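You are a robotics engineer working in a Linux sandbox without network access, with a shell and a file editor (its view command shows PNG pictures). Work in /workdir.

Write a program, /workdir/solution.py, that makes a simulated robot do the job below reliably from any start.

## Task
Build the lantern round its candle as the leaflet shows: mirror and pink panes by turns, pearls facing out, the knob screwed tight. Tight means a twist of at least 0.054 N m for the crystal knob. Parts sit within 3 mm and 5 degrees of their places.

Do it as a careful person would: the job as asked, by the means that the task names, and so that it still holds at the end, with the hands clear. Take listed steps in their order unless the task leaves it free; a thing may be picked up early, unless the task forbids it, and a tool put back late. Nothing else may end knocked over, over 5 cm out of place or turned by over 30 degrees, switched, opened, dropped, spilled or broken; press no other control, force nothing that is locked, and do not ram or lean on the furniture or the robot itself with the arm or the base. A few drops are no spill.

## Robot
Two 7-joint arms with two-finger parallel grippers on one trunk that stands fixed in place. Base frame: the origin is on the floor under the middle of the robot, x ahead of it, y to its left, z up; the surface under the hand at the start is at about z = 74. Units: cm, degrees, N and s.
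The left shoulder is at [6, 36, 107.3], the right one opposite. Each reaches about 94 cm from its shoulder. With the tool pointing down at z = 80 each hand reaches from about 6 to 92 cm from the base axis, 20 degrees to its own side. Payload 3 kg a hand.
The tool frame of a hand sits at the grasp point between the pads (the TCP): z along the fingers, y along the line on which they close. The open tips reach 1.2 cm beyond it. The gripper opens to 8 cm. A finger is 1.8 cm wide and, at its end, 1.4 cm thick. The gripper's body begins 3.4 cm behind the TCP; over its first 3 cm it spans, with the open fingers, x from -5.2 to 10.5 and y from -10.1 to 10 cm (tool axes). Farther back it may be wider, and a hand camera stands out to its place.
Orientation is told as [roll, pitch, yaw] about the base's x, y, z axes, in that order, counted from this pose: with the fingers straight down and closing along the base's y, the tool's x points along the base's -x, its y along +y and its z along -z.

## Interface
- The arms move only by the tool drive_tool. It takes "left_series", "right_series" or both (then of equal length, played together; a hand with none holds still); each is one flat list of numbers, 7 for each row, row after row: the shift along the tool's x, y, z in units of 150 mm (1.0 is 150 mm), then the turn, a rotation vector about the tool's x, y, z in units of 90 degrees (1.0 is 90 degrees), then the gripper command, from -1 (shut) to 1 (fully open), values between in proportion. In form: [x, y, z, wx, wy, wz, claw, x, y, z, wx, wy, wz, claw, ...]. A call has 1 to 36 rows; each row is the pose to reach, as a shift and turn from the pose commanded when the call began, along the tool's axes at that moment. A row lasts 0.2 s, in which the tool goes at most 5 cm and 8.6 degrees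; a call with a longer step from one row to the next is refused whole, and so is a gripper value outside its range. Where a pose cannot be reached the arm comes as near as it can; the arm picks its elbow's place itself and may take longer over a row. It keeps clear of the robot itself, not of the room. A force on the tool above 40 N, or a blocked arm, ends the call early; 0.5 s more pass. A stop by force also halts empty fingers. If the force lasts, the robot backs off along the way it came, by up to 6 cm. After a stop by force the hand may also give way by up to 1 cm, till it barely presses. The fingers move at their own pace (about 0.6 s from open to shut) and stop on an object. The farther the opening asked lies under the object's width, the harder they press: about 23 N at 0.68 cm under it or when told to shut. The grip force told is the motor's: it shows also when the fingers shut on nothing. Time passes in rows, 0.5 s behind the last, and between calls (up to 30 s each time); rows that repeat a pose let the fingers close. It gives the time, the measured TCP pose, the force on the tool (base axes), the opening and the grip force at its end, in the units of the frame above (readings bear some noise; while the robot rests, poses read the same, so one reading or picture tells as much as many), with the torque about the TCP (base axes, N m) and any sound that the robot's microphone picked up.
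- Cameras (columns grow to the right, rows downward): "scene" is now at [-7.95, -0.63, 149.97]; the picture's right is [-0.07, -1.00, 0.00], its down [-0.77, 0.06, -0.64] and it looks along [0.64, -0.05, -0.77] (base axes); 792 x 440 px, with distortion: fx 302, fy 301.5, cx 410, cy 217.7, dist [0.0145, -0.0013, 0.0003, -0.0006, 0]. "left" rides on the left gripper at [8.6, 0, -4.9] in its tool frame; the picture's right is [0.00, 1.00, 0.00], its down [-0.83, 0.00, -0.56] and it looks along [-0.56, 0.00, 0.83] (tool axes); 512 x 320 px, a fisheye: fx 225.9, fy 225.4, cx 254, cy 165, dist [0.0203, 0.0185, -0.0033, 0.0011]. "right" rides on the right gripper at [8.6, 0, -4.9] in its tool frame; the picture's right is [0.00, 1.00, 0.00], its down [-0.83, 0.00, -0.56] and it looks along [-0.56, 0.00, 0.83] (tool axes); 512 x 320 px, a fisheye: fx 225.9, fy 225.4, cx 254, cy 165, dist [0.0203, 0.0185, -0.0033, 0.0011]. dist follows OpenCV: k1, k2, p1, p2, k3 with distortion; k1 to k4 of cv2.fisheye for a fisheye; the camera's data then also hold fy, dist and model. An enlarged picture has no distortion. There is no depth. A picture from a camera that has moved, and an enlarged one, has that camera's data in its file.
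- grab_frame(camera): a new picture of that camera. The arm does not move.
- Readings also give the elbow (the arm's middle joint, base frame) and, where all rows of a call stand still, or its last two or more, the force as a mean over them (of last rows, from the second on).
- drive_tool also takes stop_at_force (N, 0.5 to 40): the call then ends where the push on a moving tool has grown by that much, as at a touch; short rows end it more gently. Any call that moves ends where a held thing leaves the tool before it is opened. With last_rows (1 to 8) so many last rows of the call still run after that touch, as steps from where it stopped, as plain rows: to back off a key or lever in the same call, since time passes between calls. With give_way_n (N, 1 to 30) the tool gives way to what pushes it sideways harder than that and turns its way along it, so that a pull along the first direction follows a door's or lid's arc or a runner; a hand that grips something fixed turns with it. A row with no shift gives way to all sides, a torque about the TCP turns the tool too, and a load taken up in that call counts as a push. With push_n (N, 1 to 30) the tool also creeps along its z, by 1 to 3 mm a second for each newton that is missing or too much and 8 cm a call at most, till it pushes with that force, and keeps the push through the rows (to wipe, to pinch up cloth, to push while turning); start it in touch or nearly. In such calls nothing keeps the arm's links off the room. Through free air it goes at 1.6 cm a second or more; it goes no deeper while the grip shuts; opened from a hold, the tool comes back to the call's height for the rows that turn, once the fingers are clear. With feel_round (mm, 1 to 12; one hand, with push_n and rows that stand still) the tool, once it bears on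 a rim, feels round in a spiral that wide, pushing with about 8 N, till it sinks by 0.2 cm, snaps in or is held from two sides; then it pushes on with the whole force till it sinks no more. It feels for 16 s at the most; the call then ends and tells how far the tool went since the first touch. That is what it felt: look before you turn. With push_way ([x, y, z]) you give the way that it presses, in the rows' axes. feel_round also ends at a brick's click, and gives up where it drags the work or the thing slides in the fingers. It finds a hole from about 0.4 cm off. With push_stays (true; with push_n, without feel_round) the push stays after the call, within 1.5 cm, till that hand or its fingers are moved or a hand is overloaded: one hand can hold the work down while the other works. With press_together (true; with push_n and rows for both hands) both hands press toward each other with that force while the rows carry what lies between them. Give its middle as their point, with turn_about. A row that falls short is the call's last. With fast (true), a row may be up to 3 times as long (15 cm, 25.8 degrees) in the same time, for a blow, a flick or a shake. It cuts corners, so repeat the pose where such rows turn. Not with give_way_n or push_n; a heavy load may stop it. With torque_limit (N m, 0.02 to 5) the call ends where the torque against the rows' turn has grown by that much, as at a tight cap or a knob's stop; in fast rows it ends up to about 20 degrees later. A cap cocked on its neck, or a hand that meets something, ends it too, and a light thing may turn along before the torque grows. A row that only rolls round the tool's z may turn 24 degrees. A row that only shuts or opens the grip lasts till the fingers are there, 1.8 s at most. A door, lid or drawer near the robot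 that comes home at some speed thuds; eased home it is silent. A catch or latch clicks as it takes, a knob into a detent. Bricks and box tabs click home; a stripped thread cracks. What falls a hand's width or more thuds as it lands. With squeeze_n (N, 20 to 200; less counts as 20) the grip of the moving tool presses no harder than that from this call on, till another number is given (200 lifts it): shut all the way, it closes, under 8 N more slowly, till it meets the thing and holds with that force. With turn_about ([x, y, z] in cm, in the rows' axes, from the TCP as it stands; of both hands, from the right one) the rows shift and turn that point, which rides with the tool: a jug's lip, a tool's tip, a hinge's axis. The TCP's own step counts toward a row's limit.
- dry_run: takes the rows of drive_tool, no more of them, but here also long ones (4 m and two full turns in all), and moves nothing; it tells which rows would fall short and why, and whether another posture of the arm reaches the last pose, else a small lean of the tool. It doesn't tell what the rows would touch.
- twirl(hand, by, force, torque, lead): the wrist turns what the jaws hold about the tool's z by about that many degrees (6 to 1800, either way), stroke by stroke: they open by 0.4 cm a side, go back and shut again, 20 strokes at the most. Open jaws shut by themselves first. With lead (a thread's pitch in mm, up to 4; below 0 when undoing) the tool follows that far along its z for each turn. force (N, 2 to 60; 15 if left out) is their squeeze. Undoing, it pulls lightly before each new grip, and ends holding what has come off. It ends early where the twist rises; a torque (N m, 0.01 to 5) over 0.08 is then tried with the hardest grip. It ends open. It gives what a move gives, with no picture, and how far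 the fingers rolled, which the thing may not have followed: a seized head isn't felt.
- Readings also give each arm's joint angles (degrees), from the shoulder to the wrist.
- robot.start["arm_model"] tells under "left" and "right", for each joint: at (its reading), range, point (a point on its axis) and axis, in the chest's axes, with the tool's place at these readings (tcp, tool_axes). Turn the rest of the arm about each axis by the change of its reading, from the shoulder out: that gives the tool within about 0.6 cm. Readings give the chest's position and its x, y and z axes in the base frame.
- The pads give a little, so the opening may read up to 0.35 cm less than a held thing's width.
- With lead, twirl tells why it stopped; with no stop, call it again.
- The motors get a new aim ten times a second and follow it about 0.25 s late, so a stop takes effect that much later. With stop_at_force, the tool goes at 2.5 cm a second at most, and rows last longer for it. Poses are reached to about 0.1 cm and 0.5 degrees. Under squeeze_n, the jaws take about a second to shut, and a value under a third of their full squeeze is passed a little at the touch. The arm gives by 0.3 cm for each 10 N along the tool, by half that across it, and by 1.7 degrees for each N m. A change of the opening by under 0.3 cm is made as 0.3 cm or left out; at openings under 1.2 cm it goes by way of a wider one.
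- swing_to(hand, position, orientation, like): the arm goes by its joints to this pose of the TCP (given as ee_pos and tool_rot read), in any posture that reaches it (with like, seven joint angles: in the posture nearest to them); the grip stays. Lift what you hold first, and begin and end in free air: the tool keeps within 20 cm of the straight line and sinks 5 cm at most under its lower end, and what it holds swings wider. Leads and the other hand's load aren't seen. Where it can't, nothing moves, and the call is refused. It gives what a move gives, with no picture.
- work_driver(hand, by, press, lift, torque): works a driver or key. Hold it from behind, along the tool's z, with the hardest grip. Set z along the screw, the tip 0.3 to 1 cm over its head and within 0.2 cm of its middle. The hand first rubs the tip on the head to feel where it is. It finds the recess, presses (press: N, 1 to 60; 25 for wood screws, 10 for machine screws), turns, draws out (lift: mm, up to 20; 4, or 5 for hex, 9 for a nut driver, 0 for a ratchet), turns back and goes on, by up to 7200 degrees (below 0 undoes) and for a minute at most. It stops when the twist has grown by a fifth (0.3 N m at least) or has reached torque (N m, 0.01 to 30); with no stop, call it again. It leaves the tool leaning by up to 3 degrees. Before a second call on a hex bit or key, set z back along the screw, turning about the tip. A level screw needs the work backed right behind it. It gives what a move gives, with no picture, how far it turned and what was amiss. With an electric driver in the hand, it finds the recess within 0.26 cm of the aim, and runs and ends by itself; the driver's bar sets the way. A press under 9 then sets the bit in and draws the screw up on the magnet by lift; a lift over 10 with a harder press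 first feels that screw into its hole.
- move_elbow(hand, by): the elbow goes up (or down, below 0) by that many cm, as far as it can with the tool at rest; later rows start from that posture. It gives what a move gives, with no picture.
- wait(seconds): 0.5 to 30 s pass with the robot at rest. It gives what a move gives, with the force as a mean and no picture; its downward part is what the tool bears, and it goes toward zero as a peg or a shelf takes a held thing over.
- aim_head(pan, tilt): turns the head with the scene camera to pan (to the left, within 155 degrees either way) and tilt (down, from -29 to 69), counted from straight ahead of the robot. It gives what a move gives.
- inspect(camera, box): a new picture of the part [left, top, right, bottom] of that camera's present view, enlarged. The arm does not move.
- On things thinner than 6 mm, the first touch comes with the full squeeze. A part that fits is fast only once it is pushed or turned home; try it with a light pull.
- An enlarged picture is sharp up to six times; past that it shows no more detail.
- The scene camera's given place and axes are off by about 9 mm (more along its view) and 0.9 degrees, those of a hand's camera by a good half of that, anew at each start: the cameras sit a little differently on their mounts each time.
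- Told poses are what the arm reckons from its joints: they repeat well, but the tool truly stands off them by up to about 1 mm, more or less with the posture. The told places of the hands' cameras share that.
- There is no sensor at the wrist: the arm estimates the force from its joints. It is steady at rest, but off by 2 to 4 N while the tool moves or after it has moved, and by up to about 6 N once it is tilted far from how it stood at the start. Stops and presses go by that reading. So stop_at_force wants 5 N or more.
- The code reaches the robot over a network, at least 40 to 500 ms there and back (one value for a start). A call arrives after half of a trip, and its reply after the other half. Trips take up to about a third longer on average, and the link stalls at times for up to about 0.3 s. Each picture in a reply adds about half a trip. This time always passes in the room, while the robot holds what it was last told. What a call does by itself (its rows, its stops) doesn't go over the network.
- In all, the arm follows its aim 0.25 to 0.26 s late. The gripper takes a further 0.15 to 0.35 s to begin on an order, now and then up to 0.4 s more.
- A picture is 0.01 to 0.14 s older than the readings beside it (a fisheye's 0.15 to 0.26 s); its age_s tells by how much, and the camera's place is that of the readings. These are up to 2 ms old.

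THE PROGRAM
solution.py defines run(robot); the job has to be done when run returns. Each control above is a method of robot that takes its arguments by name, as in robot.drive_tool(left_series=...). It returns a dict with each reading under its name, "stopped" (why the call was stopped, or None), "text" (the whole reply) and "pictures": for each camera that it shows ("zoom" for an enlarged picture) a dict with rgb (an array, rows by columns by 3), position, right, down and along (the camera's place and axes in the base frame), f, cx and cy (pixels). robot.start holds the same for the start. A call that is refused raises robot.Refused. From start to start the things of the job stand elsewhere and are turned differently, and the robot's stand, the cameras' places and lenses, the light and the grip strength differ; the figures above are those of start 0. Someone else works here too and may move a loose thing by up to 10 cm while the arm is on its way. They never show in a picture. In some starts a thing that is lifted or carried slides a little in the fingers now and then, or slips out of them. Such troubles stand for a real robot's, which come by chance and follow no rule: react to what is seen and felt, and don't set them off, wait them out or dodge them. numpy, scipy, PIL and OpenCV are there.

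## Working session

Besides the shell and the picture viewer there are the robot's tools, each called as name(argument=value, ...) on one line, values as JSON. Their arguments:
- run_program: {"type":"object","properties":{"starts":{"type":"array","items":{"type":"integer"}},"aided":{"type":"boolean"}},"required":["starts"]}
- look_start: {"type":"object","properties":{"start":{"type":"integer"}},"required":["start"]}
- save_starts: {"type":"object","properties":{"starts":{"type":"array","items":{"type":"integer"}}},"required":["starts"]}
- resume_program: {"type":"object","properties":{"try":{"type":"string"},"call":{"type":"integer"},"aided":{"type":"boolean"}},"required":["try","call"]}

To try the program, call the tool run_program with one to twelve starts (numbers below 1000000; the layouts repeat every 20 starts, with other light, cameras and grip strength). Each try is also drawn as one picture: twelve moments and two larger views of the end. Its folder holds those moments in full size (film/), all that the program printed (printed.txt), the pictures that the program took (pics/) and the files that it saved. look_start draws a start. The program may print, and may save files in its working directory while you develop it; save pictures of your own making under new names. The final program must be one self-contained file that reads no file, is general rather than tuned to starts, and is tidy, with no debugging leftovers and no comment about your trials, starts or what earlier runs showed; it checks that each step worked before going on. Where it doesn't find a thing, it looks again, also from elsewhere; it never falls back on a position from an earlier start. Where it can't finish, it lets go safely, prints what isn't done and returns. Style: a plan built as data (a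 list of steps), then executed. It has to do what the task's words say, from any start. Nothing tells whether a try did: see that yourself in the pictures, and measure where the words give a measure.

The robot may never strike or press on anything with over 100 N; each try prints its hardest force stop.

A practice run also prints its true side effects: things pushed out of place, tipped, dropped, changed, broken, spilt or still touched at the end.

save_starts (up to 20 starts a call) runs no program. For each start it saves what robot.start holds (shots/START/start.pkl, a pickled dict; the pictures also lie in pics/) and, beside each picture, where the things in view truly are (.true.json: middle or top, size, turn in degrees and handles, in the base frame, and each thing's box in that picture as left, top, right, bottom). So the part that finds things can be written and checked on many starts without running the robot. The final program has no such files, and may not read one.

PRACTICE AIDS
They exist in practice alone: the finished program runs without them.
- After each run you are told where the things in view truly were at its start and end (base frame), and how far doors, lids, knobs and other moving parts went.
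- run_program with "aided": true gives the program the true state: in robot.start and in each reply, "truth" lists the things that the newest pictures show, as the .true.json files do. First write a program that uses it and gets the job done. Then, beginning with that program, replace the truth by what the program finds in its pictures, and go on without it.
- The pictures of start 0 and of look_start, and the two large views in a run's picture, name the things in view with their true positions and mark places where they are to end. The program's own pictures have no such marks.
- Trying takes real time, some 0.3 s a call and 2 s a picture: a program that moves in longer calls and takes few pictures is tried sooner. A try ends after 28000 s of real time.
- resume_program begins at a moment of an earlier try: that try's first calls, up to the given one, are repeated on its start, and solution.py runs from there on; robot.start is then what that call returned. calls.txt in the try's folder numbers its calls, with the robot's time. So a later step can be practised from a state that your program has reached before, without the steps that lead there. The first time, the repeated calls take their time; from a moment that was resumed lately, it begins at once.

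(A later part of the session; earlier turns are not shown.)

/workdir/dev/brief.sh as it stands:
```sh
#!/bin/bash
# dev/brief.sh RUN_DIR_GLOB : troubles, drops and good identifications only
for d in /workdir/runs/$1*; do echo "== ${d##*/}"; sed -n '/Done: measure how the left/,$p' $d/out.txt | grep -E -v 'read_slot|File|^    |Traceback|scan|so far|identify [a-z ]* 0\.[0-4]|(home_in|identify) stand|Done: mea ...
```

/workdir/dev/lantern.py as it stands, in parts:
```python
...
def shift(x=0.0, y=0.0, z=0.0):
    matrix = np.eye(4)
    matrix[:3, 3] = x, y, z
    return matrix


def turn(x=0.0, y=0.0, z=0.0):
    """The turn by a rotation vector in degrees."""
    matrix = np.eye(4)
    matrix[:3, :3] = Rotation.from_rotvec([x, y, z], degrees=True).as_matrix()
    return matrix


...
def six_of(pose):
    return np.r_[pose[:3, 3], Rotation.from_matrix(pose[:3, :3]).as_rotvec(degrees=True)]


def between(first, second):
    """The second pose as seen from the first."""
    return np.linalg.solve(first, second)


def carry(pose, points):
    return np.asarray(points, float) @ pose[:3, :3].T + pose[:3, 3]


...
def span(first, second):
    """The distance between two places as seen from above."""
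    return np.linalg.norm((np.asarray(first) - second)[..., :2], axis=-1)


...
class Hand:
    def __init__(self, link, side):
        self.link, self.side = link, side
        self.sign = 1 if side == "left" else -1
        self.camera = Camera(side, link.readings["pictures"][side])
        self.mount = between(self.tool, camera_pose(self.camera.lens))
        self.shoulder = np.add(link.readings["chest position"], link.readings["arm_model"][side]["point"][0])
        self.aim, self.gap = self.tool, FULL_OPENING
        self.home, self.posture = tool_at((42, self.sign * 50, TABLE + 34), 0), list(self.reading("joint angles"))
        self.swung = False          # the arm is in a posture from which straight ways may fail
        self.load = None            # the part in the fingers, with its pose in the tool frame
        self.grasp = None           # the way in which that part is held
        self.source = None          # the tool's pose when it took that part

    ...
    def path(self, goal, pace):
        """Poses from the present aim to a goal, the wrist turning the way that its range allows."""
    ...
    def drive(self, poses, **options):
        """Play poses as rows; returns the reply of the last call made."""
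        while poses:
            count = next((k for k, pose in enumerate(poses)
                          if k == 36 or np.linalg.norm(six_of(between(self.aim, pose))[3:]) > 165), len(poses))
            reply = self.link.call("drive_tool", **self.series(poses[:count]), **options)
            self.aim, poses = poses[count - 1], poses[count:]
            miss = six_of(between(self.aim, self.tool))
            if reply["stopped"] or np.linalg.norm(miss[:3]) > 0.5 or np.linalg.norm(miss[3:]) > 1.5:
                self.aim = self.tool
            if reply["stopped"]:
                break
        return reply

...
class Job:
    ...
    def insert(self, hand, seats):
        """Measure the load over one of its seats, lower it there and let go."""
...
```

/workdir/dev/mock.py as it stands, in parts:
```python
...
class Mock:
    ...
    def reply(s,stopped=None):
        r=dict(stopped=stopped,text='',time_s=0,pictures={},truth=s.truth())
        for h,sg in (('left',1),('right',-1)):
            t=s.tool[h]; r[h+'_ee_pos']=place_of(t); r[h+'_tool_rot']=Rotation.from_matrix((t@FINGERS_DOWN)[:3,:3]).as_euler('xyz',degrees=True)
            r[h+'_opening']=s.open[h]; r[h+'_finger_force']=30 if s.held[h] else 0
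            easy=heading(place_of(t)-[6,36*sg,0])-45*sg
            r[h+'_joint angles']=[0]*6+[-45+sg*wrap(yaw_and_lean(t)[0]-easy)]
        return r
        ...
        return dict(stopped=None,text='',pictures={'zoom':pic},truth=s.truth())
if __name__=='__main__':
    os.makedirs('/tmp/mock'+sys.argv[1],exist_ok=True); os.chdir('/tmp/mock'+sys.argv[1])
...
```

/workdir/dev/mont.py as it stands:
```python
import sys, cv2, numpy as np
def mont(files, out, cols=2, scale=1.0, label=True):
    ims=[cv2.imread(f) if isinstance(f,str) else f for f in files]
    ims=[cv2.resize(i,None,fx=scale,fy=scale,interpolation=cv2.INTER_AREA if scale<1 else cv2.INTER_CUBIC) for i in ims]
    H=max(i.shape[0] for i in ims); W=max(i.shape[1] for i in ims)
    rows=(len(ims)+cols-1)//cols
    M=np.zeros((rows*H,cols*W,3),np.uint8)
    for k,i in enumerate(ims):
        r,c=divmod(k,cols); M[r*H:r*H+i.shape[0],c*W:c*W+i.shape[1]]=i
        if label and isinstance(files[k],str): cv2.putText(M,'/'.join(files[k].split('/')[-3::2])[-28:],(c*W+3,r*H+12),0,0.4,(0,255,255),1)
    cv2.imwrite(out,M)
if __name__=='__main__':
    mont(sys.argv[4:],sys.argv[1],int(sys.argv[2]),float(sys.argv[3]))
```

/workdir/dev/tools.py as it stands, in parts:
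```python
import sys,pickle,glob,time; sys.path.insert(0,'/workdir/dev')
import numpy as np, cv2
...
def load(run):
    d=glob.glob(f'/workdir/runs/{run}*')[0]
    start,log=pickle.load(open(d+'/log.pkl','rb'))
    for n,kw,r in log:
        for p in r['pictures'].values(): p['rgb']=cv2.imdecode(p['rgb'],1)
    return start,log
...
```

View /workdir/m.png

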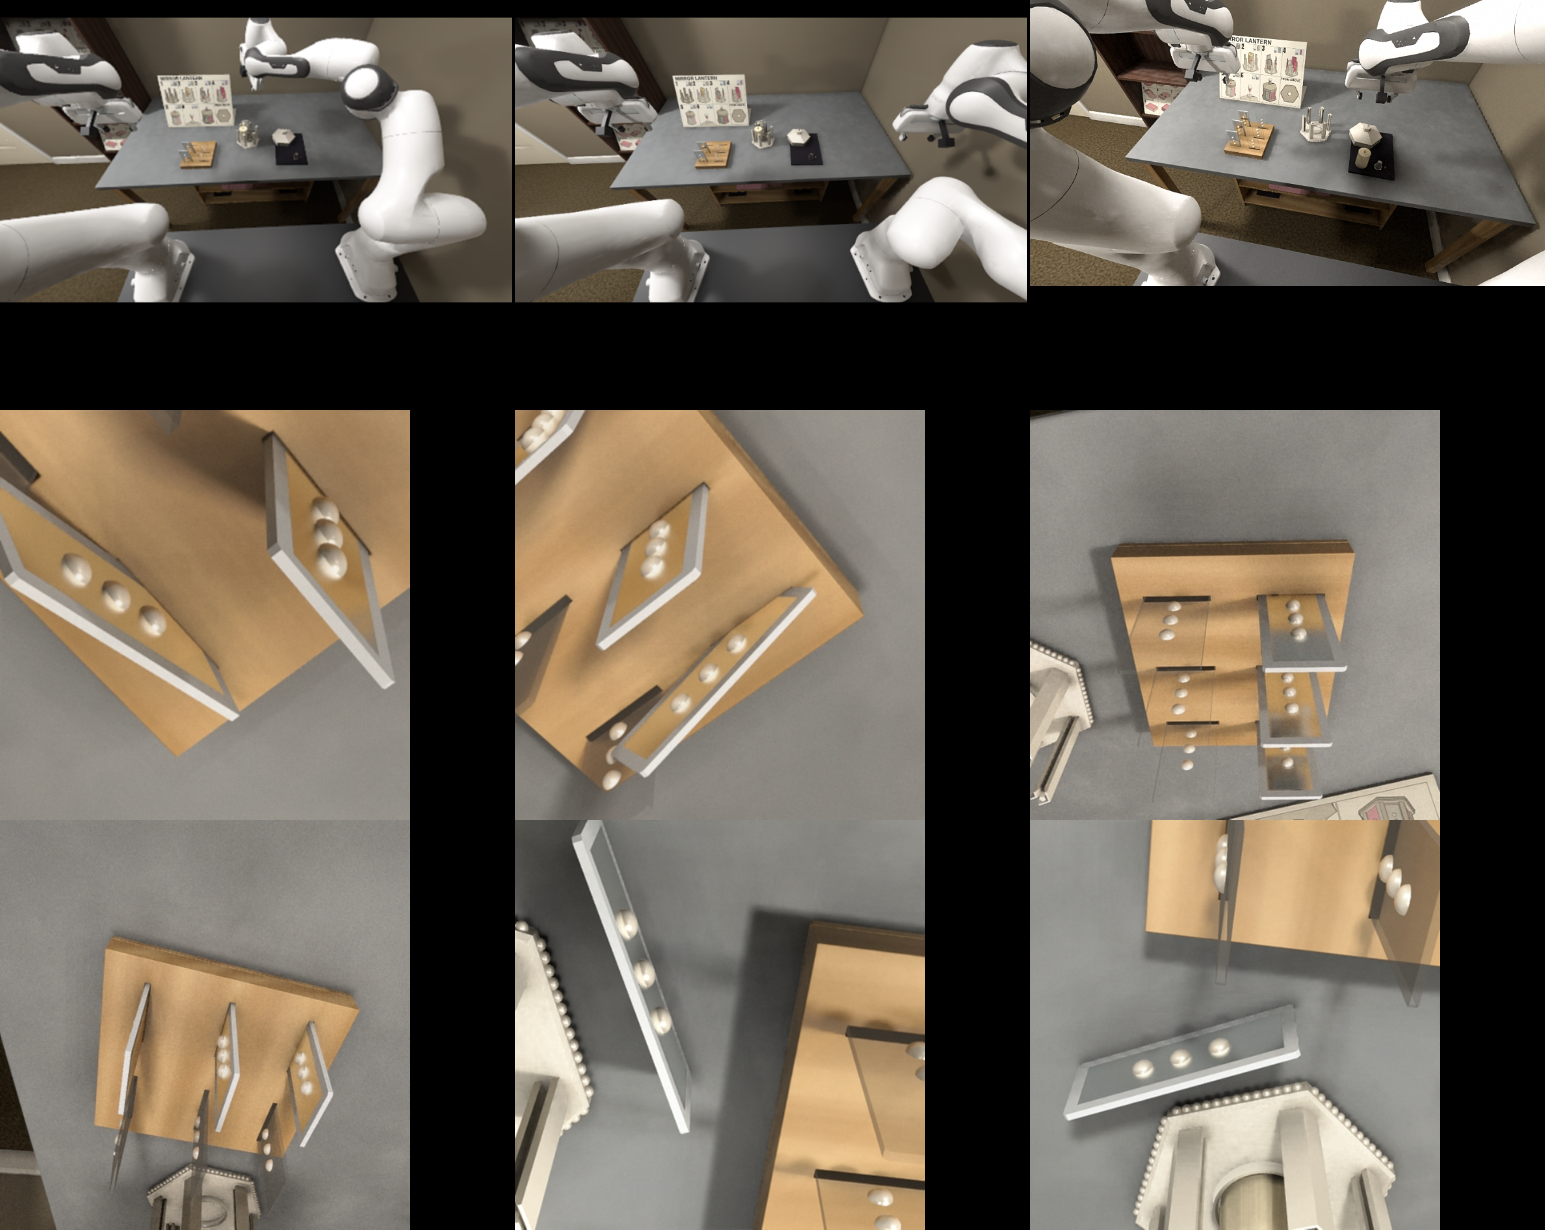

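```bash
cd /workdir
cat > dev/ik.py <<'EOF'
import sys; sys.path.insert(0,'/workdir/dev')
from tools import *
ST=pickle.load(open('/workdir/shots/0/start.pkl','rb')); AM=ST['arm_model']; CH=np.array(ST['chest position'])
def fk(side,q,links=False):
    m=AM[side]; T=np.eye(4); pts=[]
    for at,p,a,v in zip(m['at'],m['point'],m['axis'],q):
        pts.append(carry(T,p)+CH); T=T@shift(*p)@turn(*np.multiply(a,v-at))@shift(*-np.array(p))
    t=shift(*m['tcp']); t[:3,:3]=np.array(m['tool_axes']).T
    t=shift(*CH)@T@t
    return (t,np.array(pts)) if links else t
def ik(side,goal,q0,w=0.003):
    lo,hi=np.array(AM[side]['range']).T
    f=lambda q:np.r_[six_of(between(goal,fk(side,q)))*[1,1,1,.3,.3,.3],w*(q-q0)]
    r=least_squares(f,np.clip(q0,lo+3.1,hi-3.1),bounds=(lo+3,hi-3)); return r.x,np.linalg.norm(r.fun[:6])
if __name__=='__main__':
    for s in ('left','right'): print(s,AM[s]['range'],fk(s,ST[s+'_joint angles'])[:3].round(2).tolist())
    rows=[]
    for d in sorted(glob.glob('/workdir/runs/01[57]*')):
        st,log=pickle.load(open(d+'/log.pkl','rb'))
        for name,kw,q in log:
            if name=='drive_tool':
                for s,sg in (('left',1),('right',-1)):
                    if s+'_series' in kw:
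                        p=np.array(q[s+'_ee_pos']); e=q[s+'_elbow']; rows.append((sg,*p,span(p,(6,36*sg,0)),*e,*q[s+'_joint angles']))
    A=np.array(rows)
    for sg in (1,-1):
        B=A[A[:,0]==sg][:,1:]; print('x y z d | elbow | joints'); print(np.percentile(B,[0,1,50,99,100],axis=0).round())
EOF
python3 dev/ik.py
```

```text
left [[-164.0, 164.0], [-99.0, 99.0], [-164.0, 164.0], [6.0, 174.0], [-164.0, 164.0], [-33.0, 179.0], [-209.0, 119.0]] [[-1.0, -0.0, -0.0, 49.87], [-0.0, 1.0, 0.0, 18.62], [0.0, 0.0, -1.0, 104.88]]
right [[-164.0, 164.0], [-99.0, 99.0], [-164.0, 164.0], [6.0, 174.0], [-164.0, 164.0], [-33.0, 179.0], [-209.0, 119.0]] [[-1.0, 0.0, 0.0, 63.65], [0.0, 1.0, 0.0, -25.5], [-0.0, 0.0, -1.0, 106.82]]
x y z d | elbow | joints
[[  33.  -21.   83.   28.  -15.    9.  112. -132.  -58.  -74.   38.  -78.   15. -199.]
 [  38.  -19.   84.   35.   -4.   16.  119.  -80.  -34.  -34.   61.  -48.   22. -184.]
 [  55.   13.   98.   58.   22.   31.  135.   11.   19.   16.  120.   -6.   50.  -57.]
 [  73.   50.  108.   77.   33.   47.  140.   51.   56.  102.  162.   35.   78.  107.]
 [  74.   50.  108.   81.   35.   67.  140.   81.   77.  144.  174.   56.   92.  116.]]
x y z d | elbow | joints
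[[  29.  -51.   77.   26.  -22.  -66.  109. -139.  -99. -142.   37. -116.  -25. -210.]
 [  36.  -50.   77.   31.  -11.  -60.  116. -127.  -65. -112.   64.  -87.  -14. -175.]
 [  53.  -21.   97.   51.   20.  -32.  135.   11.   14.   11.  130.   -2.   51.  -38.]
 [  72.    8.  108.   76.   34.   -7.  140.  149.   65.  137.  166.   78.   97.  109.]
 [  79.   25.  108.   80.   35.   -4.  140.  164.   76.  165.  174.  118.  115.  120.]]
```

```bash
cd /workdir && ls && wc -l src/*.py && cat build.sh && cat src/1_geometry.py
```

```text
__pycache__
build.sh
dev
layouts.txt
m.png
m2.png
m3.png
m_scene.png
old
pics
runs
shots
solution.py
src
start0
  145 src/1_geometry.py
  289 src/2_shapes.py
  303 src/3_vision.py
  196 src/4_robot.py
  696 src/5_job.py
 1629 total
#!/bin/bash
# ./build.sh            -> final solution.py ;  ./build.sh dev [extra.py] -> with logging hook
cd /workdir
cat src/*.py > dev/lantern.py
if [ "$1" = dev ]; then cat dev/lantern.py $2 dev/hook.py > solution.py; else cp dev/lantern.py solution.py; fi
python3 -m py_compile solution.py && wc -l solution.py
"""Build the mirror lantern: candle, three mirror panes, three pink panes, roof, knob.

Parts are found by fitting edge models to enlarged pictures. One hand carries a part while the
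other hand's camera checks how it hangs in the fingers and where it has to go.
Units: cm, degrees, N. Poses are 4 x 4 matrices in the base frame.
"""
from copy import copy
from dataclasses import dataclass, replace
from functools import cached_property
from itertools import product

import cv2
import numpy as np
from scipy.optimize import least_squares
from scipy.spatial.transform import Rotation

# ------------------------------------------------------------------ geometry

X, Y, Z = np.eye(3)
TAN30 = np.tan(np.pi / 6)
STAR = np.array([way / np.linalg.norm(way) for way in product((-1, 0, 1), repeat=3) if any(way)])


def shift(x=0.0, y=0.0, z=0.0):
    matrix = np.eye(4)
    matrix[:3, 3] = x, y, z
    return matrix


def turn(x=0.0, y=0.0, z=0.0):
    """The turn by a rotation vector in degrees."""
    matrix = np.eye(4)
    matrix[:3, :3] = Rotation.from_rotvec([x, y, z], degrees=True).as_matrix()
    return matrix


def nudge(six):
    return shift(*six[:3]) @ turn(*six[3:])


def six_of(pose):
    return np.r_[pose[:3, 3], Rotation.from_matrix(pose[:3, :3]).as_rotvec(degrees=True)]


def between(first, second):
    """The second pose as seen from the first."""
    return np.linalg.solve(first, second)


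def carry(pose, points):
    return np.asarray(points, float) @ pose[:3, :3].T + pose[:3, 3]


def place_of(pose):
    return pose[:3, 3].copy()


def placed(pose, place):
    moved = pose.copy()
    moved[:3, 3] = place
    return moved


def lifted(pose, height):
    return placed(pose, [*pose[:2, 3], height])


def heading(vector):
    return np.degrees(np.arctan2(vector[1], vector[0]))


def toward(angle):
    return turn(z=angle)[:3, 0]


def tilt_of(pose):
    return np.degrees(np.arccos(np.clip(pose[2, 2], -1, 1)))


def wrap(angle, period=360.0):
    return (angle + period / 2) % period - period / 2


def unit(vector):
    return vector / (np.linalg.norm(vector, axis=-1, keepdims=True) + 1e-12)


def grid(reach, cell):
    """Offsets out to a reach along x, y and z, one to a cell."""
    steps = [np.arange(-round(side / cell), round(side / cell) + 1) * cell for side in reach]
    return np.stack(np.meshgrid(*steps), -1).reshape(-1, 3)


def apart(first, second):
    """The distance between two poses and the angle between their z axes."""
    return np.linalg.norm(place_of(first) - place_of(second)), tilt_of(between(first, second))


def span(first, second):
    """The distance between two places as seen from above."""
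    return np.linalg.norm((np.asarray(first) - second)[..., :2], axis=-1)


def prism(outline, low, high):
    """A convex upright solid as rows of outward planes (normal, offset)."""
    outline = np.array(outline, float)[:, :2]
    sides = np.roll(outline, -1, 0) - outline
    normals = unit(np.c_[sides[:, 1], -sides[:, 0]])
    normals *= np.sign(((outline - outline.mean(0)) * normals).sum(1))[:, None]
    walls = np.c_[normals, np.zeros(len(outline)), (normals * outline).sum(1)]
    return np.r_[walls, [[0, 0, 1, high], [0, 0, -1, -low]]]


def block(x0, x1, y0, y1, z0, z1):
    return prism([(x0, y0), (x1, y0), (x1, y1), (x0, y1)], z0, z1)


def fill(x0, x1, y0, y1, z0, z1):
    """Points all through a box, its corners among them."""
    sides = [np.linspace(low, high, 2 + int((high - low) / 1.2)) for low, high in ((x0, x1), (y0, y1), (z0, z1))]
    return np.stack(np.meshgrid(*sides), -1).reshape(-1, 3)


def room(pose, boxes, points):
    """How near the nearest of some points comes to some boxes in a pose's frame; below 0 inside them."""
    points, boxes = carry(np.linalg.inv(pose), points)[:, None], np.array(boxes)
    return np.maximum(boxes[:, ::2] - points, points - boxes[:, 1::2]).max(2).min()


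def carry_solids(pose, solids):
    turned = [planes[:, :3] @ pose[:3, :3].T for planes in solids]
    return [np.c_[normals, planes[:, 3] + normals @ pose[:3, 3]] for normals, planes in zip(turned, solids)]


def hidden(points, eye, solids):
    """Which points have a solid between themselves and the eye."""
    found = np.zeros(len(points), bool)
    for planes in solids:
        room = planes[:, 3] - 0.03 - points @ planes[:, :3].T
        rate = (eye - points) @ planes[:, :3].T
        cut = room / np.where(np.abs(rate) < 1e-9, 1e-9, rate)
        found |= np.where(rate < 0, cut, 0).max(1) < np.where(rate >= 0, cut, 1).min(1)
    return found
```

```bash
cd /workdir && cat src/4_robot.py
```

```text
# ------------------------------------------------------------------ the robot

FINGERS_DOWN = np.diag([-1.0, 1.0, -1.0, 1.0])
WRIST_MIDDLE, WRIST_RANGE = -45.0, 164.0        # of the last joint
HAND_LENGTH, WRIST_OFFSET = 21.0, 8.8           # from the TCP back to the last joint, and on to the wrist
ARM_REACH = 72.0        # from the shoulder to the wrist
FULL_OPENING = 8.0
TOUCH = 7.0             # the force at which a feeling move stops


class Trouble(Exception):
    """A step did not work; the text tells what is amiss."""


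class Blocked(Trouble):
    """Trying again is of no use while things stand as they do."""


def tool_at(place, yaw, pitch=0.0):
    """Fingers down; with a pitch above 0 they lean toward the hand's camera."""
    return shift(*place) @ turn(z=yaw) @ turn(y=pitch) @ FINGERS_DOWN


def yaw_and_lean(tool):
    """A tool's turn as a yaw, followed by a lean about a level axis."""
    rotation = tool @ FINGERS_DOWN
    yaw = np.degrees(np.arctan2(rotation[1, 0] - rotation[0, 1], rotation[0, 0] + rotation[1, 1]))
    return yaw, six_of(turn(z=-yaw) @ rotation)[3:]


class Link:
    """The robot with its newest readings."""

    def __init__(self, robot):
        self.robot, self.readings = robot, robot.start

    def call(self, name, **arguments):
        try:
            reply = getattr(self.robot, name)(**arguments)
        except self.robot.Refused as refusal:
            raise Trouble(f"{name} was refused: {refusal}") from refusal
        if "left_ee_pos" in reply:
            self.readings = reply
        return reply


class Hand:
    def __init__(self, link, side):
        self.link, self.side = link, side
        self.sign = 1 if side == "left" else -1
        self.camera = Camera(side, link.readings["pictures"][side])
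        self.mount = between(self.tool, camera_pose(self.camera.lens))
        self.shoulder = np.add(link.readings["chest position"], link.readings["arm_model"][side]["point"][0])
        self.aim, self.gap = self.tool, FULL_OPENING
        self.home, self.posture = tool_at((42, self.sign * 50, TABLE + 34), 0), list(self.reading("joint angles"))
        self.swung = False          # the arm is in a posture from which straight ways may fail
        self.load = None            # the part in the fingers, with its pose in the tool frame
        self.grasp = None           # the way in which that part is held
        self.source = None          # the tool's pose when it took that part

    def reading(self, name):
        return self.link.readings[f"{self.side}_{name}"]

    @property
    def tool(self):
        pose = shift(*self.reading("ee_pos"))
        pose[:3, :3] = Rotation.from_euler("xyz", self.reading("tool_rot"), degrees=True).as_matrix()
        return pose @ FINGERS_DOWN

    @property
    def opening(self):
        return self.reading("opening")

    def solids(self):
        return carry_solids(self.tool, [block(*box) for box in (*PALM, *finger_boxes(self.opening))])

    def skin(self):
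        return carry(self.tool, np.vstack([fill(*box) for box in (*HAND_BODY, *finger_boxes(self.opening))]))

    def easy_yaw(self, place):
        """The yaw at which the wrist stands in the middle of its range."""
        return heading(np.asarray(place) - self.shoulder) + self.sign * WRIST_MIDDLE

    def strain(self, tool):
        """How far a pose turns the wrist from the middle of its range."""
        return abs(wrap(yaw_and_lean(tool)[0] - self.easy_yaw(place_of(tool))))

    def stretch(self, tool):
        """How far a pose lies beyond the arm's reach; below 0 within it."""
        x, y, z = carry(np.linalg.inv(tool), self.shoulder)
        return np.hypot(np.hypot(x, y) - WRIST_OFFSET, z + HAND_LENGTH) - ARM_REACH

    def path(self, goal, pace):
        """Poses from the present aim to a goal, the wrist turning the way that its range allows."""
        (yaw0, lean0), (yaw1, lean1) = yaw_and_lean(self.aim), yaw_and_lean(goal)
        start, end = place_of(self.aim), place_of(goal)
        easy = self.easy_yaw(start)
        now = easy + self.sign * (self.reading("joint angles")[6] - WRIST_MIDDLE)
        yaw0 = now + wrap(yaw0 - now)
        if self.swung or abs(wrap(yaw1 - yaw0)) < 10 and span(start, end) < 5:
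            yaw1 = yaw0 + wrap(yaw1 - yaw0)
        else:
            yaw1 = self.easy_yaw(end) + wrap(yaw1 - self.easy_yaw(end))
        angle = abs(yaw1 - yaw0) + np.linalg.norm(lean1 - lean0)
        count = int(np.ceil(max(np.linalg.norm(end - start) / pace, angle / min(8, 4 * pace), 1)))
        return [shift(*start + share * (end - start)) @ turn(z=yaw0 + share * (yaw1 - yaw0))
                @ turn(*lean0 + share * (lean1 - lean0)) @ FINGERS_DOWN
                for share in np.arange(1, count + 1) / count]

    def series(self, poses):
        claw = 2 * self.gap / FULL_OPENING - 1
        rows = [(*six_of(between(self.aim, pose)) / (15, 15, 15, 90, 90, 90), claw) for pose in poses]
        return {f"{self.side}_series": [float(number) for row in rows for number in row]}

    def drive(self, poses, **options):
        """Play poses as rows; returns the reply of the last call made."""
        while poses:
            count = next((k for k, pose in enumerate(poses)
                          if k == 36 or np.linalg.norm(six_of(between(self.aim, pose))[3:]) > 165), len(poses))
            reply = self.link.call("drive_tool", **self.series(poses[:count]), **options)
            self.aim, poses = poses[count - 1], poses[count:]
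            miss = six_of(between(self.aim, self.tool))
            if reply["stopped"] or np.linalg.norm(miss[:3]) > 0.5 or np.linalg.norm(miss[3:]) > 1.5:
                self.aim = self.tool
            if reply["stopped"]:
                break
        return reply

    def move(self, goal, pace=4.0, rest=0, leeway=1.0):
        """Go straight to a goal through free air."""
        poses = self.path(goal, pace)
        reply = self.drive(poses + poses[-1:] * rest)
        self.aim = self.aim @ nudge(0.3 * six_of(between(self.aim, self.tool)))
        miss = six_of(between(goal, self.tool))
        if reply["stopped"] or np.linalg.norm(miss[:3]) > leeway or np.linalg.norm(miss[3:]) > 3 * leeway:
            why = reply["stopped"] or "it is out of reach"
            raise Trouble(f"the {self.side} hand did not get to {place_of(goal).round()}: {why}")

    def feel(self, goal, enough, pace=0.5):
        """Go toward a goal till the tool is near enough or bears on something; returns how far short it is."""
        short = np.inf
        for _ in range(5):
            self.drive(self.path(goal, pace), stop_at_force=TOUCH)
            before, short = short, np.linalg.norm(place_of(goal) - place_of(self.tool))
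            if short < enough or before - short < 0.1:
                break
        return short

    def swing(self, goal):
        """Go by the joints, high over the table, to a pose that may lean far."""
        angles = Rotation.from_matrix((goal @ FINGERS_DOWN)[:3, :3]).as_euler("xyz", degrees=True)
        reply = self.link.call("swing_to", hand=self.side, position=place_of(goal).tolist(),
                               orientation=angles.tolist(), like=[float(angle) for angle in self.posture])
        self.aim, self.swung = self.tool, goal is not self.home
        if reply["stopped"]:
            raise Trouble(f"the {self.side} hand did not get to {place_of(goal).round()}: {reply['stopped']}")

    def travel(self, goal, height, rest=0, leeway=1.0):
        """Rise to a safe height, cross over there and come down on the goal."""
        if self.swung:
            self.move(self.aim @ shift(z=-8), leeway=8)
            self.swing(self.home)
        if self.aim[2, 3] < height - 0.5:
            self.move(lifted(self.aim, height), leeway=5)
        if goal[2, 3] < height - 0.5:
            self.move(lifted(goal, height), leeway=max(leeway, 2))
        self.move(goal, rest=rest, leeway=leeway)

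    def fingers(self, gap):
        """Set the opening; 0 grips as hard as the hand can."""
        self.gap = min(gap, FULL_OPENING)
        self.drive([self.aim] * 3)

    def viewpoint(self, target, distance, yaw, pitch=0.0, angle=26.0):
        """The tool pose whose camera sees a target at an angle from the fingers' direction.

        Where that is out of reach, the pose leans about the target toward the shoulder.
        """
        sight = np.array([-np.sin(np.radians(angle)), 0, np.cos(np.radians(angle))])
        pose = tool_at(np.zeros(3), yaw, pitch) @ shift(*-place_of(self.mount) - distance * sight)
        axis = unit(np.cross(Z, self.shoulder - target))
        poses = [shift(*target) @ turn(*lean * axis) @ pose for lean in range(0, 25, 3)]
        return next((pose for pose in poses if self.stretch(pose) < -2), poses[-1])

    def look(self, points, screens):
        """An enlarged picture of some points, taken once the arm has come to rest."""
        for _ in range(5):
            before = self.tool
            self.link.call("wait", seconds=0.5)
            if np.abs(six_of(between(before, self.tool)) / np.repeat((0.025, 0.15), 3)).max() < 1:
                break
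        box = self.camera.box(self.tool @ self.mount, points)
        picture = self.link.call("inspect", camera=self.side, box=box)["pictures"]["zoom"]
        return View(picture, self.camera, screens)
```

```bash
cd /workdir && sed -n 1,350p src/5_job.py
```

```text
# ------------------------------------------------------------------ the job

CRUISE = 24.0           # height over the table at which the fingers cross it
SIGHT = 35.0            # from a hand's camera to what it looks for
AROUND = 13.0           # how far round a place one look searches
KNOB_SEAT = shift(z=BOSS_TOP + KNOB_FOOT)       # on the roof, screwed down
THREAD, THREAD_PITCH = 0.6, 0.1                 # how far the knob screws down, in all and in one turn
TIGHT = 0.054           # N m
# Wrist turns (from the middle of its range, toward straight ahead) and pitches for measuring a camera.
CAMERA_POSES = [(90, -20), (45, 0), (0, -20), (0, 18), (-80, 10)]
# The share of its edges that has to show before a thing counts as found, and as still where it was.
ENOUGH = {"frame": 0.55, "stand": 0.62, "candle": 0.62, "roof": 0.58, "knob": 0.62, "mirror pane": 0.55,
          "pink pane": 0.5, "fallen candle": 0.62, "fallen mirror pane": 0.65, "fallen pink pane": 0.65}
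STILL_THERE = 0.52


@dataclass(frozen=True)
class Grasp:
    """A way of gripping a part."""
    tools: list         # tool poses in the part's own frame
    widths: tuple       # between which the opening lies while the part is held
    gap: float          # the opening with which the fingers come in round it
    period: int = 360   # the part looks the same after a turn by this much
    short: float = 0.5  # the fingers may stop so far short of their place


@dataclass(frozen=True)
class Fitting:
    """How one kind of part is held and put in."""
    grasp: Grasp
    sway: tuple         # how far it may hang off its grip, along and about its own axes
    slide: float        # how far it can slide down and still be held
    hover: float        # height over its seat at which it is measured
    seated: float       # it is safe to let go when it stops no higher than this over its seat
    play: tuple         # how far it can be off its seat once it is in


def from_above(height, yaws=(0,), pitches=(0,), rest=np.eye(4)):
    """Grips over the middle of a part that rests in a given way."""
    return [between(rest, tool_at((0, 0, height), yaw, pitch)) for yaw, pitch in product(yaws, pitches)]


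def from_aside(heights, pitches, depth):
    """Grips across a part that leave its top end free, the fingertips so far past its middle."""
    def tips(pitch):
        return 1.2 * np.cos(np.radians(pitch)) + 0.9 * abs(np.sin(np.radians(pitch)))

    return [turn(x=90) @ tool_at((0, height, tips(pitch) - depth), 90, pitch)
            for height, pitch in product(heights, pitches)]


CANDLE_GRASP = Grasp(from_above(2.475), (4.1, 4.75), gap=6.5, period=15)
PANE_GRASP = Grasp(from_above(3.65, (0, 180), (0, 14, -14)), (0.1, 0.6), gap=2.5)
ROOF_GRASP = Grasp(from_above(3.55), (2.45, 3.1), gap=5.0, period=60)
KNOB_GRASP = Grasp(from_above(0.1, pitches=(0, -28)), (2.35, 3.0), gap=4.6, period=15)
FALLEN_CANDLE_GRASP = Grasp(from_aside((-1.6, -2.5), (0, -15, -28), 1.3), (4.1, 4.75), gap=6.5)
FALLEN_PANE_GRASP = Grasp(from_aside((1, -1.6, -4.2), range(0, -61, -15), 1.0), (4.2, 4.9), gap=6.5, short=1.1)
PRESS_GRASP = Grasp(from_above(1.2 + PANE_THICKNESS / 2, range(0, 360, 15), (0, -18), turn(x=-90)), (0, 0), gap=0)
# A lying knob is gripped high to be moved, any way round if need be, and aslant to be stood up.
LYING = turn(y=KNOB_LEAN)
HIGH_GRASPS = [Grasp(from_above(0.75, (0, 180), (0, -28), LYING), (2.35, 3.0), gap=4.6),
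               Grasp(from_above(0.75, range(0, 360, 15), (0, -28), LYING), (2.3, 4.1), gap=6.2)]
SLANT_GRASP = Grasp([from_above(0, (180,), (-22,), LYING)[0] @ shift(z=-0.45)], (2.35, 3.0), gap=4.6)
STOOD_LEAN = 6.0        # the knob is let go leaning this much, so that the palm stays off the table

PANE = Fitting(PANE_GRASP, sway=(0.3, 0.1, 0.3, 1, 5, 1), slide=2.8, hover=13.5, seated=2.2,
               play=(0.1, 0.03, 0.8, 0, 0, 0))
FITTING = {
    "candle": Fitting(CANDLE_GRASP, sway=(0.3, 0.15, 0.3, 1, 3, 0), slide=2.2, hover=13.0, seated=0.25,
                      play=(0.3, 0.3, 0.8, 2, 2, 0)),
    "mirror pane": PANE, "pink pane": PANE,
    "roof": Fitting(ROOF_GRASP, sway=(0.4, 0.15, 0.3, 2, 6, 2), slide=1.2, hover=9.0, seated=0.6,
                    play=(0.3, 0.3, 0.8, 2, 2, 0)),
    "knob": Fitting(KNOB_GRASP, sway=(0.3, 0.15, 0.3, 4, 4, 0), slide=0.8, hover=2.2, seated=0.2,
                    play=(0.3, 0.3, 0.8, 0, 0, 0)),
}


class Job:
    def __init__(self, robot):
        self.link = Link(robot)
        self.hands = [Hand(self.link, side) for side in ("left", "right")]
        self.level = TABLE
        self.things = {}        # name -> the part on the table, as a hand's camera last saw it
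        self.leads = {}         # name -> the place to look first for a part that is not among them
        self.clearing = None    # the place that the candle has left free
        self.fitter = None      # the hand that has lowered a part which is not yet known to sit
        self.setbacks = 0       # how often the present step has failed

    # ---- keeping track

    @property
    def frame(self):
        return self.things["frame"]

    @property
    def cruise(self):
        return self.level + CRUISE

    @property
    def variation(self):
        """A turn of the usual viewpoints, so that each new try looks from elsewhere."""
        return (0, 14, -14)[self.setbacks % 3]

    def other(self, hand):
        return self.hands[hand is self.hands[0]]

    def loaded(self):
        return next((hand for hand in self.hands if hand.load), None)

    def hand_for(self, place):
        """The hand on that side of the lantern."""
        return self.hands[int(place[1] < (self.frame.place[1] if "frame" in self.things else 0))]

    def others(self, *names):
        return [part for name, part in self.things.items() if name not in names]

    def forget(self, name):
        if name in self.things:
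            self.leads[name] = self.things.pop(name).place

    def obstacles(self, part):
        """Points on all that a hand could meet when it goes for a part."""
        skins = [other.skin() for other in with_riders(self.others()) if apart(other.pose, part.pose)[0] > 1]
        return np.vstack(skins + [hand.skin() for hand in self.hands if hand.load])

    def effort(self, hand, tool, obstacles):
        """What speaks against a tool pose: the arm stretched, the wrist far turned, the hand near something."""
        strain, clear = hand.strain(tool), room(tool, HAND_BODY, obstacles)
        stretch = max(hand.stretch(tool), hand.stretch(lifted(tool, self.cruise)))
        allowed = WRIST_RANGE - 6 + min(10, -stretch / 2)       # a bent arm can help by swinging its elbow
        return (100 * max(0, stretch + 3) ** 2 + strain ** 2 / 100 + 30 * max(0, strain - allowed) ** 2
                + 6 * max(0, 8 - clear) ** 2 + 5000 * (clear < 0.2 or stretch > -0.3))

    def has_room(self, tool, grasp, obstacles):
        """Whether a hand can get near enough to a grip, and its fingers can shut there."""
        tool = shift(z=grasp.short) @ tool
        boxes = [*HAND_BODY, *finger_boxes(grasp.gap), *finger_boxes(grasp.widths[0])]
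        corners = [corner for box in boxes for corner in product(*np.reshape(box, (3, 2)))]
        return carry(tool, corners)[:, 2].min() > self.level and room(tool, boxes, obstacles) > 0

    # ---- looking

    def park(self, hand):
        if not hand.load:
            hand.gap = FULL_OPENING
        hand.travel(hand.home, self.cruise, leeway=5)

    def make_room(self, hand, place, within=34):
        if span(place_of(self.other(hand).tool), place) < within:
            self.park(self.other(hand))

    def look(self, hand, points):
        return hand.look(points, [solid for each in self.hands for solid in each.solids()])

    def look_from(self, hand, points, turned, pitch=0.0, distance=SIGHT):
        """A picture of some points from above, with the wrist turned so far from the middle of its range."""
        target = points.mean(0)
        self.make_room(hand, target)
        yaw = hand.easy_yaw(target) + hand.sign * turned
        hand.gap = FULL_OPENING
        hand.travel(hand.viewpoint(target, distance, yaw, pitch), self.cruise - 1, rest=1, leeway=5)
        return self.look(hand, points)

    def sightings(self, kinds, known=()):
        """For each kind, the places where the head's camera sees its like, the best first."""
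        self.clear()
        self.link.call("aim_head", pan=-3, tilt=50)
        picture = self.link.call("grab_frame", camera="scene")["pictures"]["scene"]
        camera, found = Camera("scene", picture), {kind: [] for kind in kinds}
        for y in np.linspace(*WORK_Y, 7)[1::2]:
            tile = list(product(WORK_X, (y - 32, y + 32), (self.level, self.level + 12)))
            reply = self.link.call("inspect", camera="scene", box=camera.box(camera_pose(picture), tile))
            view = View(reply["pictures"]["zoom"], camera).blot_out(known)
            for kind in kinds:
                found[kind] += scan([view], kind, np.array([np.mean(WORK_X), y, self.level]), (30, 21))
        return {kind: [place_of(pose) for pose in likeliest(found[kind])] for kind in kinds}

    def places_to_look(self, name):
        """Where a thing was last seen, then where the head sees its like, then all over the table."""
        yield self.things[name].place if name in self.things else self.leads[name]
        for places in zip(*self.sightings(forms_of(name), self.others(name)).values()):
            yield from places
        yield from product((38, 62), range(-44, 45, 22))

    def examine(self, name, place, hand=None):
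        """Look for a thing round a place; returns whether closer pictures bear it out."""
        def views_of(points):
            turns = [70] if hand.camera.doubt else [70, -20]
            return [self.look_from(hand, points, turned + self.variation).blot_out(known) for turned in turns]

        hand = hand or (self.other(self.loaded()) if self.loaded() else self.hand_for(place))
        known, middle, shape = self.others(name), np.array([*place[:2], self.level]), SHAPES[name]
        wide = views_of(middle + drum(shape.radius + AROUND, -2, shape.high - shape.low + 2))
        for kind in forms_of(name):
            for pose in likeliest(scan(wide, kind, middle, AROUND), 2):
                views = views_of(Part(kind, pose).hull(2))
                part = identify(views, kind, (*pose[:2, 3], self.level), solids_of(known))
                if part.share >= ENOUGH[kind] and part.count >= (100 if part.shape.thin else 60):
                    self.things[name] = part
                    return True
        return False

    def find(self, name, hand=None):
        if any(self.examine(name, place, hand) for place in self.places_to_look(name)):
            return self.things[name]
        raise Trouble(f"the {name} is nowhere to be seen")

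    def number_sides(self, yaw, riders=()):
        """Turn the frame's own axes by whole sides, till x points as near to a heading as can be."""
        sides = round(wrap(yaw - heading(self.frame.pose[:, 0])) / 60)
        self.things["frame"] = replace(self.frame, pose=self.frame.pose @ turn(z=60 * sides), riders=riders)

    def watch(self, hand, seat):
        """Put a hand beside the lantern, where its camera sees the face of a part on that seat."""
        face = (self.frame.pose @ seat)[:3, 1] * (span(place_of(seat), 0) > 1)
        yaw = max(-hand.sign * np.arange(45, 106, 15),
                  key=lambda yaw: abs(face @ toward(yaw)) - 0.005 * abs(abs(yaw) - 75))
        pose = hand.viewpoint(self.frame.place + 12 * Z, 41, yaw + self.variation, -26, 34)
        if apart(pose, hand.tool)[0] > 1.5:
            hand.gap = FULL_OPENING
            hand.travel(pose, self.cruise, rest=1, leeway=5)

    def measure(self, hand, base, part):
        """Fit a part and what it goes on to pictures from both hands."""
        under = base.hull(1) if base.kind == "frame" else carry(base.pose, drum(6, 0, 5))
        lower = np.minimum(part.hull(0.5), (np.inf, np.inf, hand.tool[2, 3] - 1))
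        both = np.r_[under, part.hull(1)]
        views = [self.look(hand, under), self.look(hand, lower), self.look(self.other(hand), both)]
        if hand.load:
            part = replace(part, pose=hand.tool @ hand.load.pose)
        elif part.kind == "roof":       # once it is on, it hides most of the frame
            return base, home_in(views[:-1], part)
        return fit_pair(views, base.loosened(0.8, (0.1, 0 if base.kind == "frame" else 2, 5)), part)

    # ---- taking and putting

    def choose(self, parts, grasps, goals=()):
        """The easiest hand, part, grasp and grip for taking one of some parts to one of some poses.

        Of the grasps, the first that has room is used. The part comes back turned, by its symmetry, to suit the grip.
        """
        for grasp in grasps:
            options = []
            for thing, hand in product(parts, (hand for hand in self.hands if not hand.load)):
                near = self.obstacles(thing)
                side = 400 * (hand is not self.hand_for(thing.place)) - 5 * span(thing.place, self.other(hand).shoulder)
                for grip in grasp.tools:
                    putting = min((self.effort(hand, goal @ grip, near) for goal in goals), default=0)
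                    for yaw in range(0, 360, grasp.period):
                        part = replace(thing, pose=thing.pose @ turn(z=yaw))
                        tool = part.pose @ grip
                        if hand.stretch(tool) < 0 and self.has_room(tool, grasp, near):
                            cost = self.effort(hand, tool, near) + 15 * (180 - tilt_of(tool)) + putting + side
                            options.append((cost, hand, part, grasp, grip))
            if options:
                return min(options, key=lambda option: option[0])[1:]
        raise Blocked(f"no hand can get at the {parts[0].kind}")

    def take(self, parts, grasps, goals=(), guide=None):
        """Grip one of some like parts and lift it; returns the hand.

        The guide is the thing on the table by which the last correction is made: the part or its stand.
        """
        hand, part, grasp, grip = self.choose(parts, grasps, goals)
        guide = guide or part
        tool = between(guide.pose, part.pose @ grip)
        self.make_room(hand, part.place)
        hand.travel(lifted(part.pose @ grip, self.cruise), self.cruise, leeway=2)
        hand.gap = grasp.gap
        self.forget(guide.name)
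        for _ in range(3):
            hand.move(shift(z=4.5) @ guide.pose @ tool, rest=1)
            if guide.shape.thin:
                break
            slack = (0, guide.shape.slack[1] / 4, guide.shape.slack[2])
            seen = home_in([self.look(hand, guide.hull(2))], guide.loosened(1.5, slack), solids_of(self.others()))
            if seen.share < STILL_THERE:
                raise Trouble(f"the {guide.kind} is no longer where it was")
            moved, guide = apart(guide.pose @ tool, seen.pose @ tool)[0], seen
            if moved < 0.4:
                break
        hand.move(shift(z=3.5) @ guide.pose @ tool, pace=1)
        self.seize(hand, Part(part.kind, guide.pose @ tool @ np.linalg.inv(grip)), grasp, grip)
        firm = hand.opening
        hand.move(shift(z=3) @ hand.aim, pace=1.5)
        self.check_grip(hand)
        if guide.riders and hand.opening < firm - 0.015:    # the pads sink in further where little is between them
            hand.feel(hand.source, 0.3)
            self.release(hand)
            raise Trouble(f"the {part.kind} slid in the fingers and is back in its slot")
        if guide.riders:
            left = [rider for rider in guide.riders if span(place_of(rider.pose), place_of(tool)) > 3]
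            self.things[guide.name] = replace(guide, riders=tuple(left))
        return hand

    def seize(self, hand, part, grasp, grip):
        """Feel the fingers in round a part and shut them."""
        if hand.feel(part.pose @ grip, grasp.short - 0.2) > grasp.short:
            raise Trouble(f"the fingers met something at the {part.kind}")
        hand.fingers(0)
        hand.load, hand.grasp, hand.source = Part(part.kind, between(hand.tool, part.pose)), grasp, hand.tool
        self.check_grip(hand)

    def check_grip(self, hand):
        if not hand.grasp.widths[0] < hand.opening < hand.grasp.widths[1]:
            name, hand.load = hand.load.name, None
            self.leads[name] = place_of(hand.tool)
            raise Trouble(f"the {name} is not held as it should be")

    def hand_over(self, giver):
        """Pass a part that was picked up lying to the other hand, which takes it by its top end; returns that hand."""
        taker, grasps = self.other(giver), [FITTING[giver.load.name].grasp]
        self.park(taker)
        self.park(giver)
        between_hands = tilt_of(giver.load.pose @ FINGERS_DOWN)
        giver.swing(tool_at((44, 0, self.level + 36), -90 * giver.sign, -10 - between_hands / 2))
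        self.check_grip(giver)
        held = Part(giver.load.name, giver.tool @ giver.load.pose, (0.5, 1, 1, 10, 10, 10))
        _, part, grasp, grip = self.choose([held], grasps)
        taker.fingers(grasp.gap)
        taker.swing(part.pose @ grip @ shift(z=-8))
        views = [self.look(hand, held.hull(1)) for hand in self.hands]
        either_way = [home_in(views, replace(held, pose=held.pose @ turn(z=yaw))) for yaw in (0, 180)]
        seen = max(either_way, key=lambda part: part.share)
        if seen.share < ENOUGH[seen.kind]:
            raise Trouble(f"the {seen.kind} does not hang in the fingers as it should")
        _, part, grasp, grip = self.choose([seen], grasps)
        taker.move(part.pose @ grip @ shift(z=-4), pace=1)
        self.seize(taker, part, grasp, grip)
        taker.source = shift(*self.clearing - part.shape.low * Z) @ grasp.tools[0]
        self.release(giver)
        self.park(giver)
        self.check_grip(taker)
        return taker

    @staticmethod
    def release(hand):
        """Open a little and draw the fingers off."""
        hand.fingers(hand.opening + 1.3)
        hand.load = None
        hand.move(hand.aim @ shift(z=-3.5), pace=1.5)

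    def put_down(self, hand, tool):
        """Set the load down on the table with the tool at about this pose."""
        clear = min(span(place_of(pose), self.frame.place) for pose in (hand.tool, tool)) > 21
        low = clear and hand.load.kind == "knob"
        hand.travel(shift(z=3) @ tool, tool[2, 3] + 5 if low else self.cruise)
        hand.feel(shift(z=-0.3) @ tool, 0.5, pace=0.3)
        self.release(hand)
```

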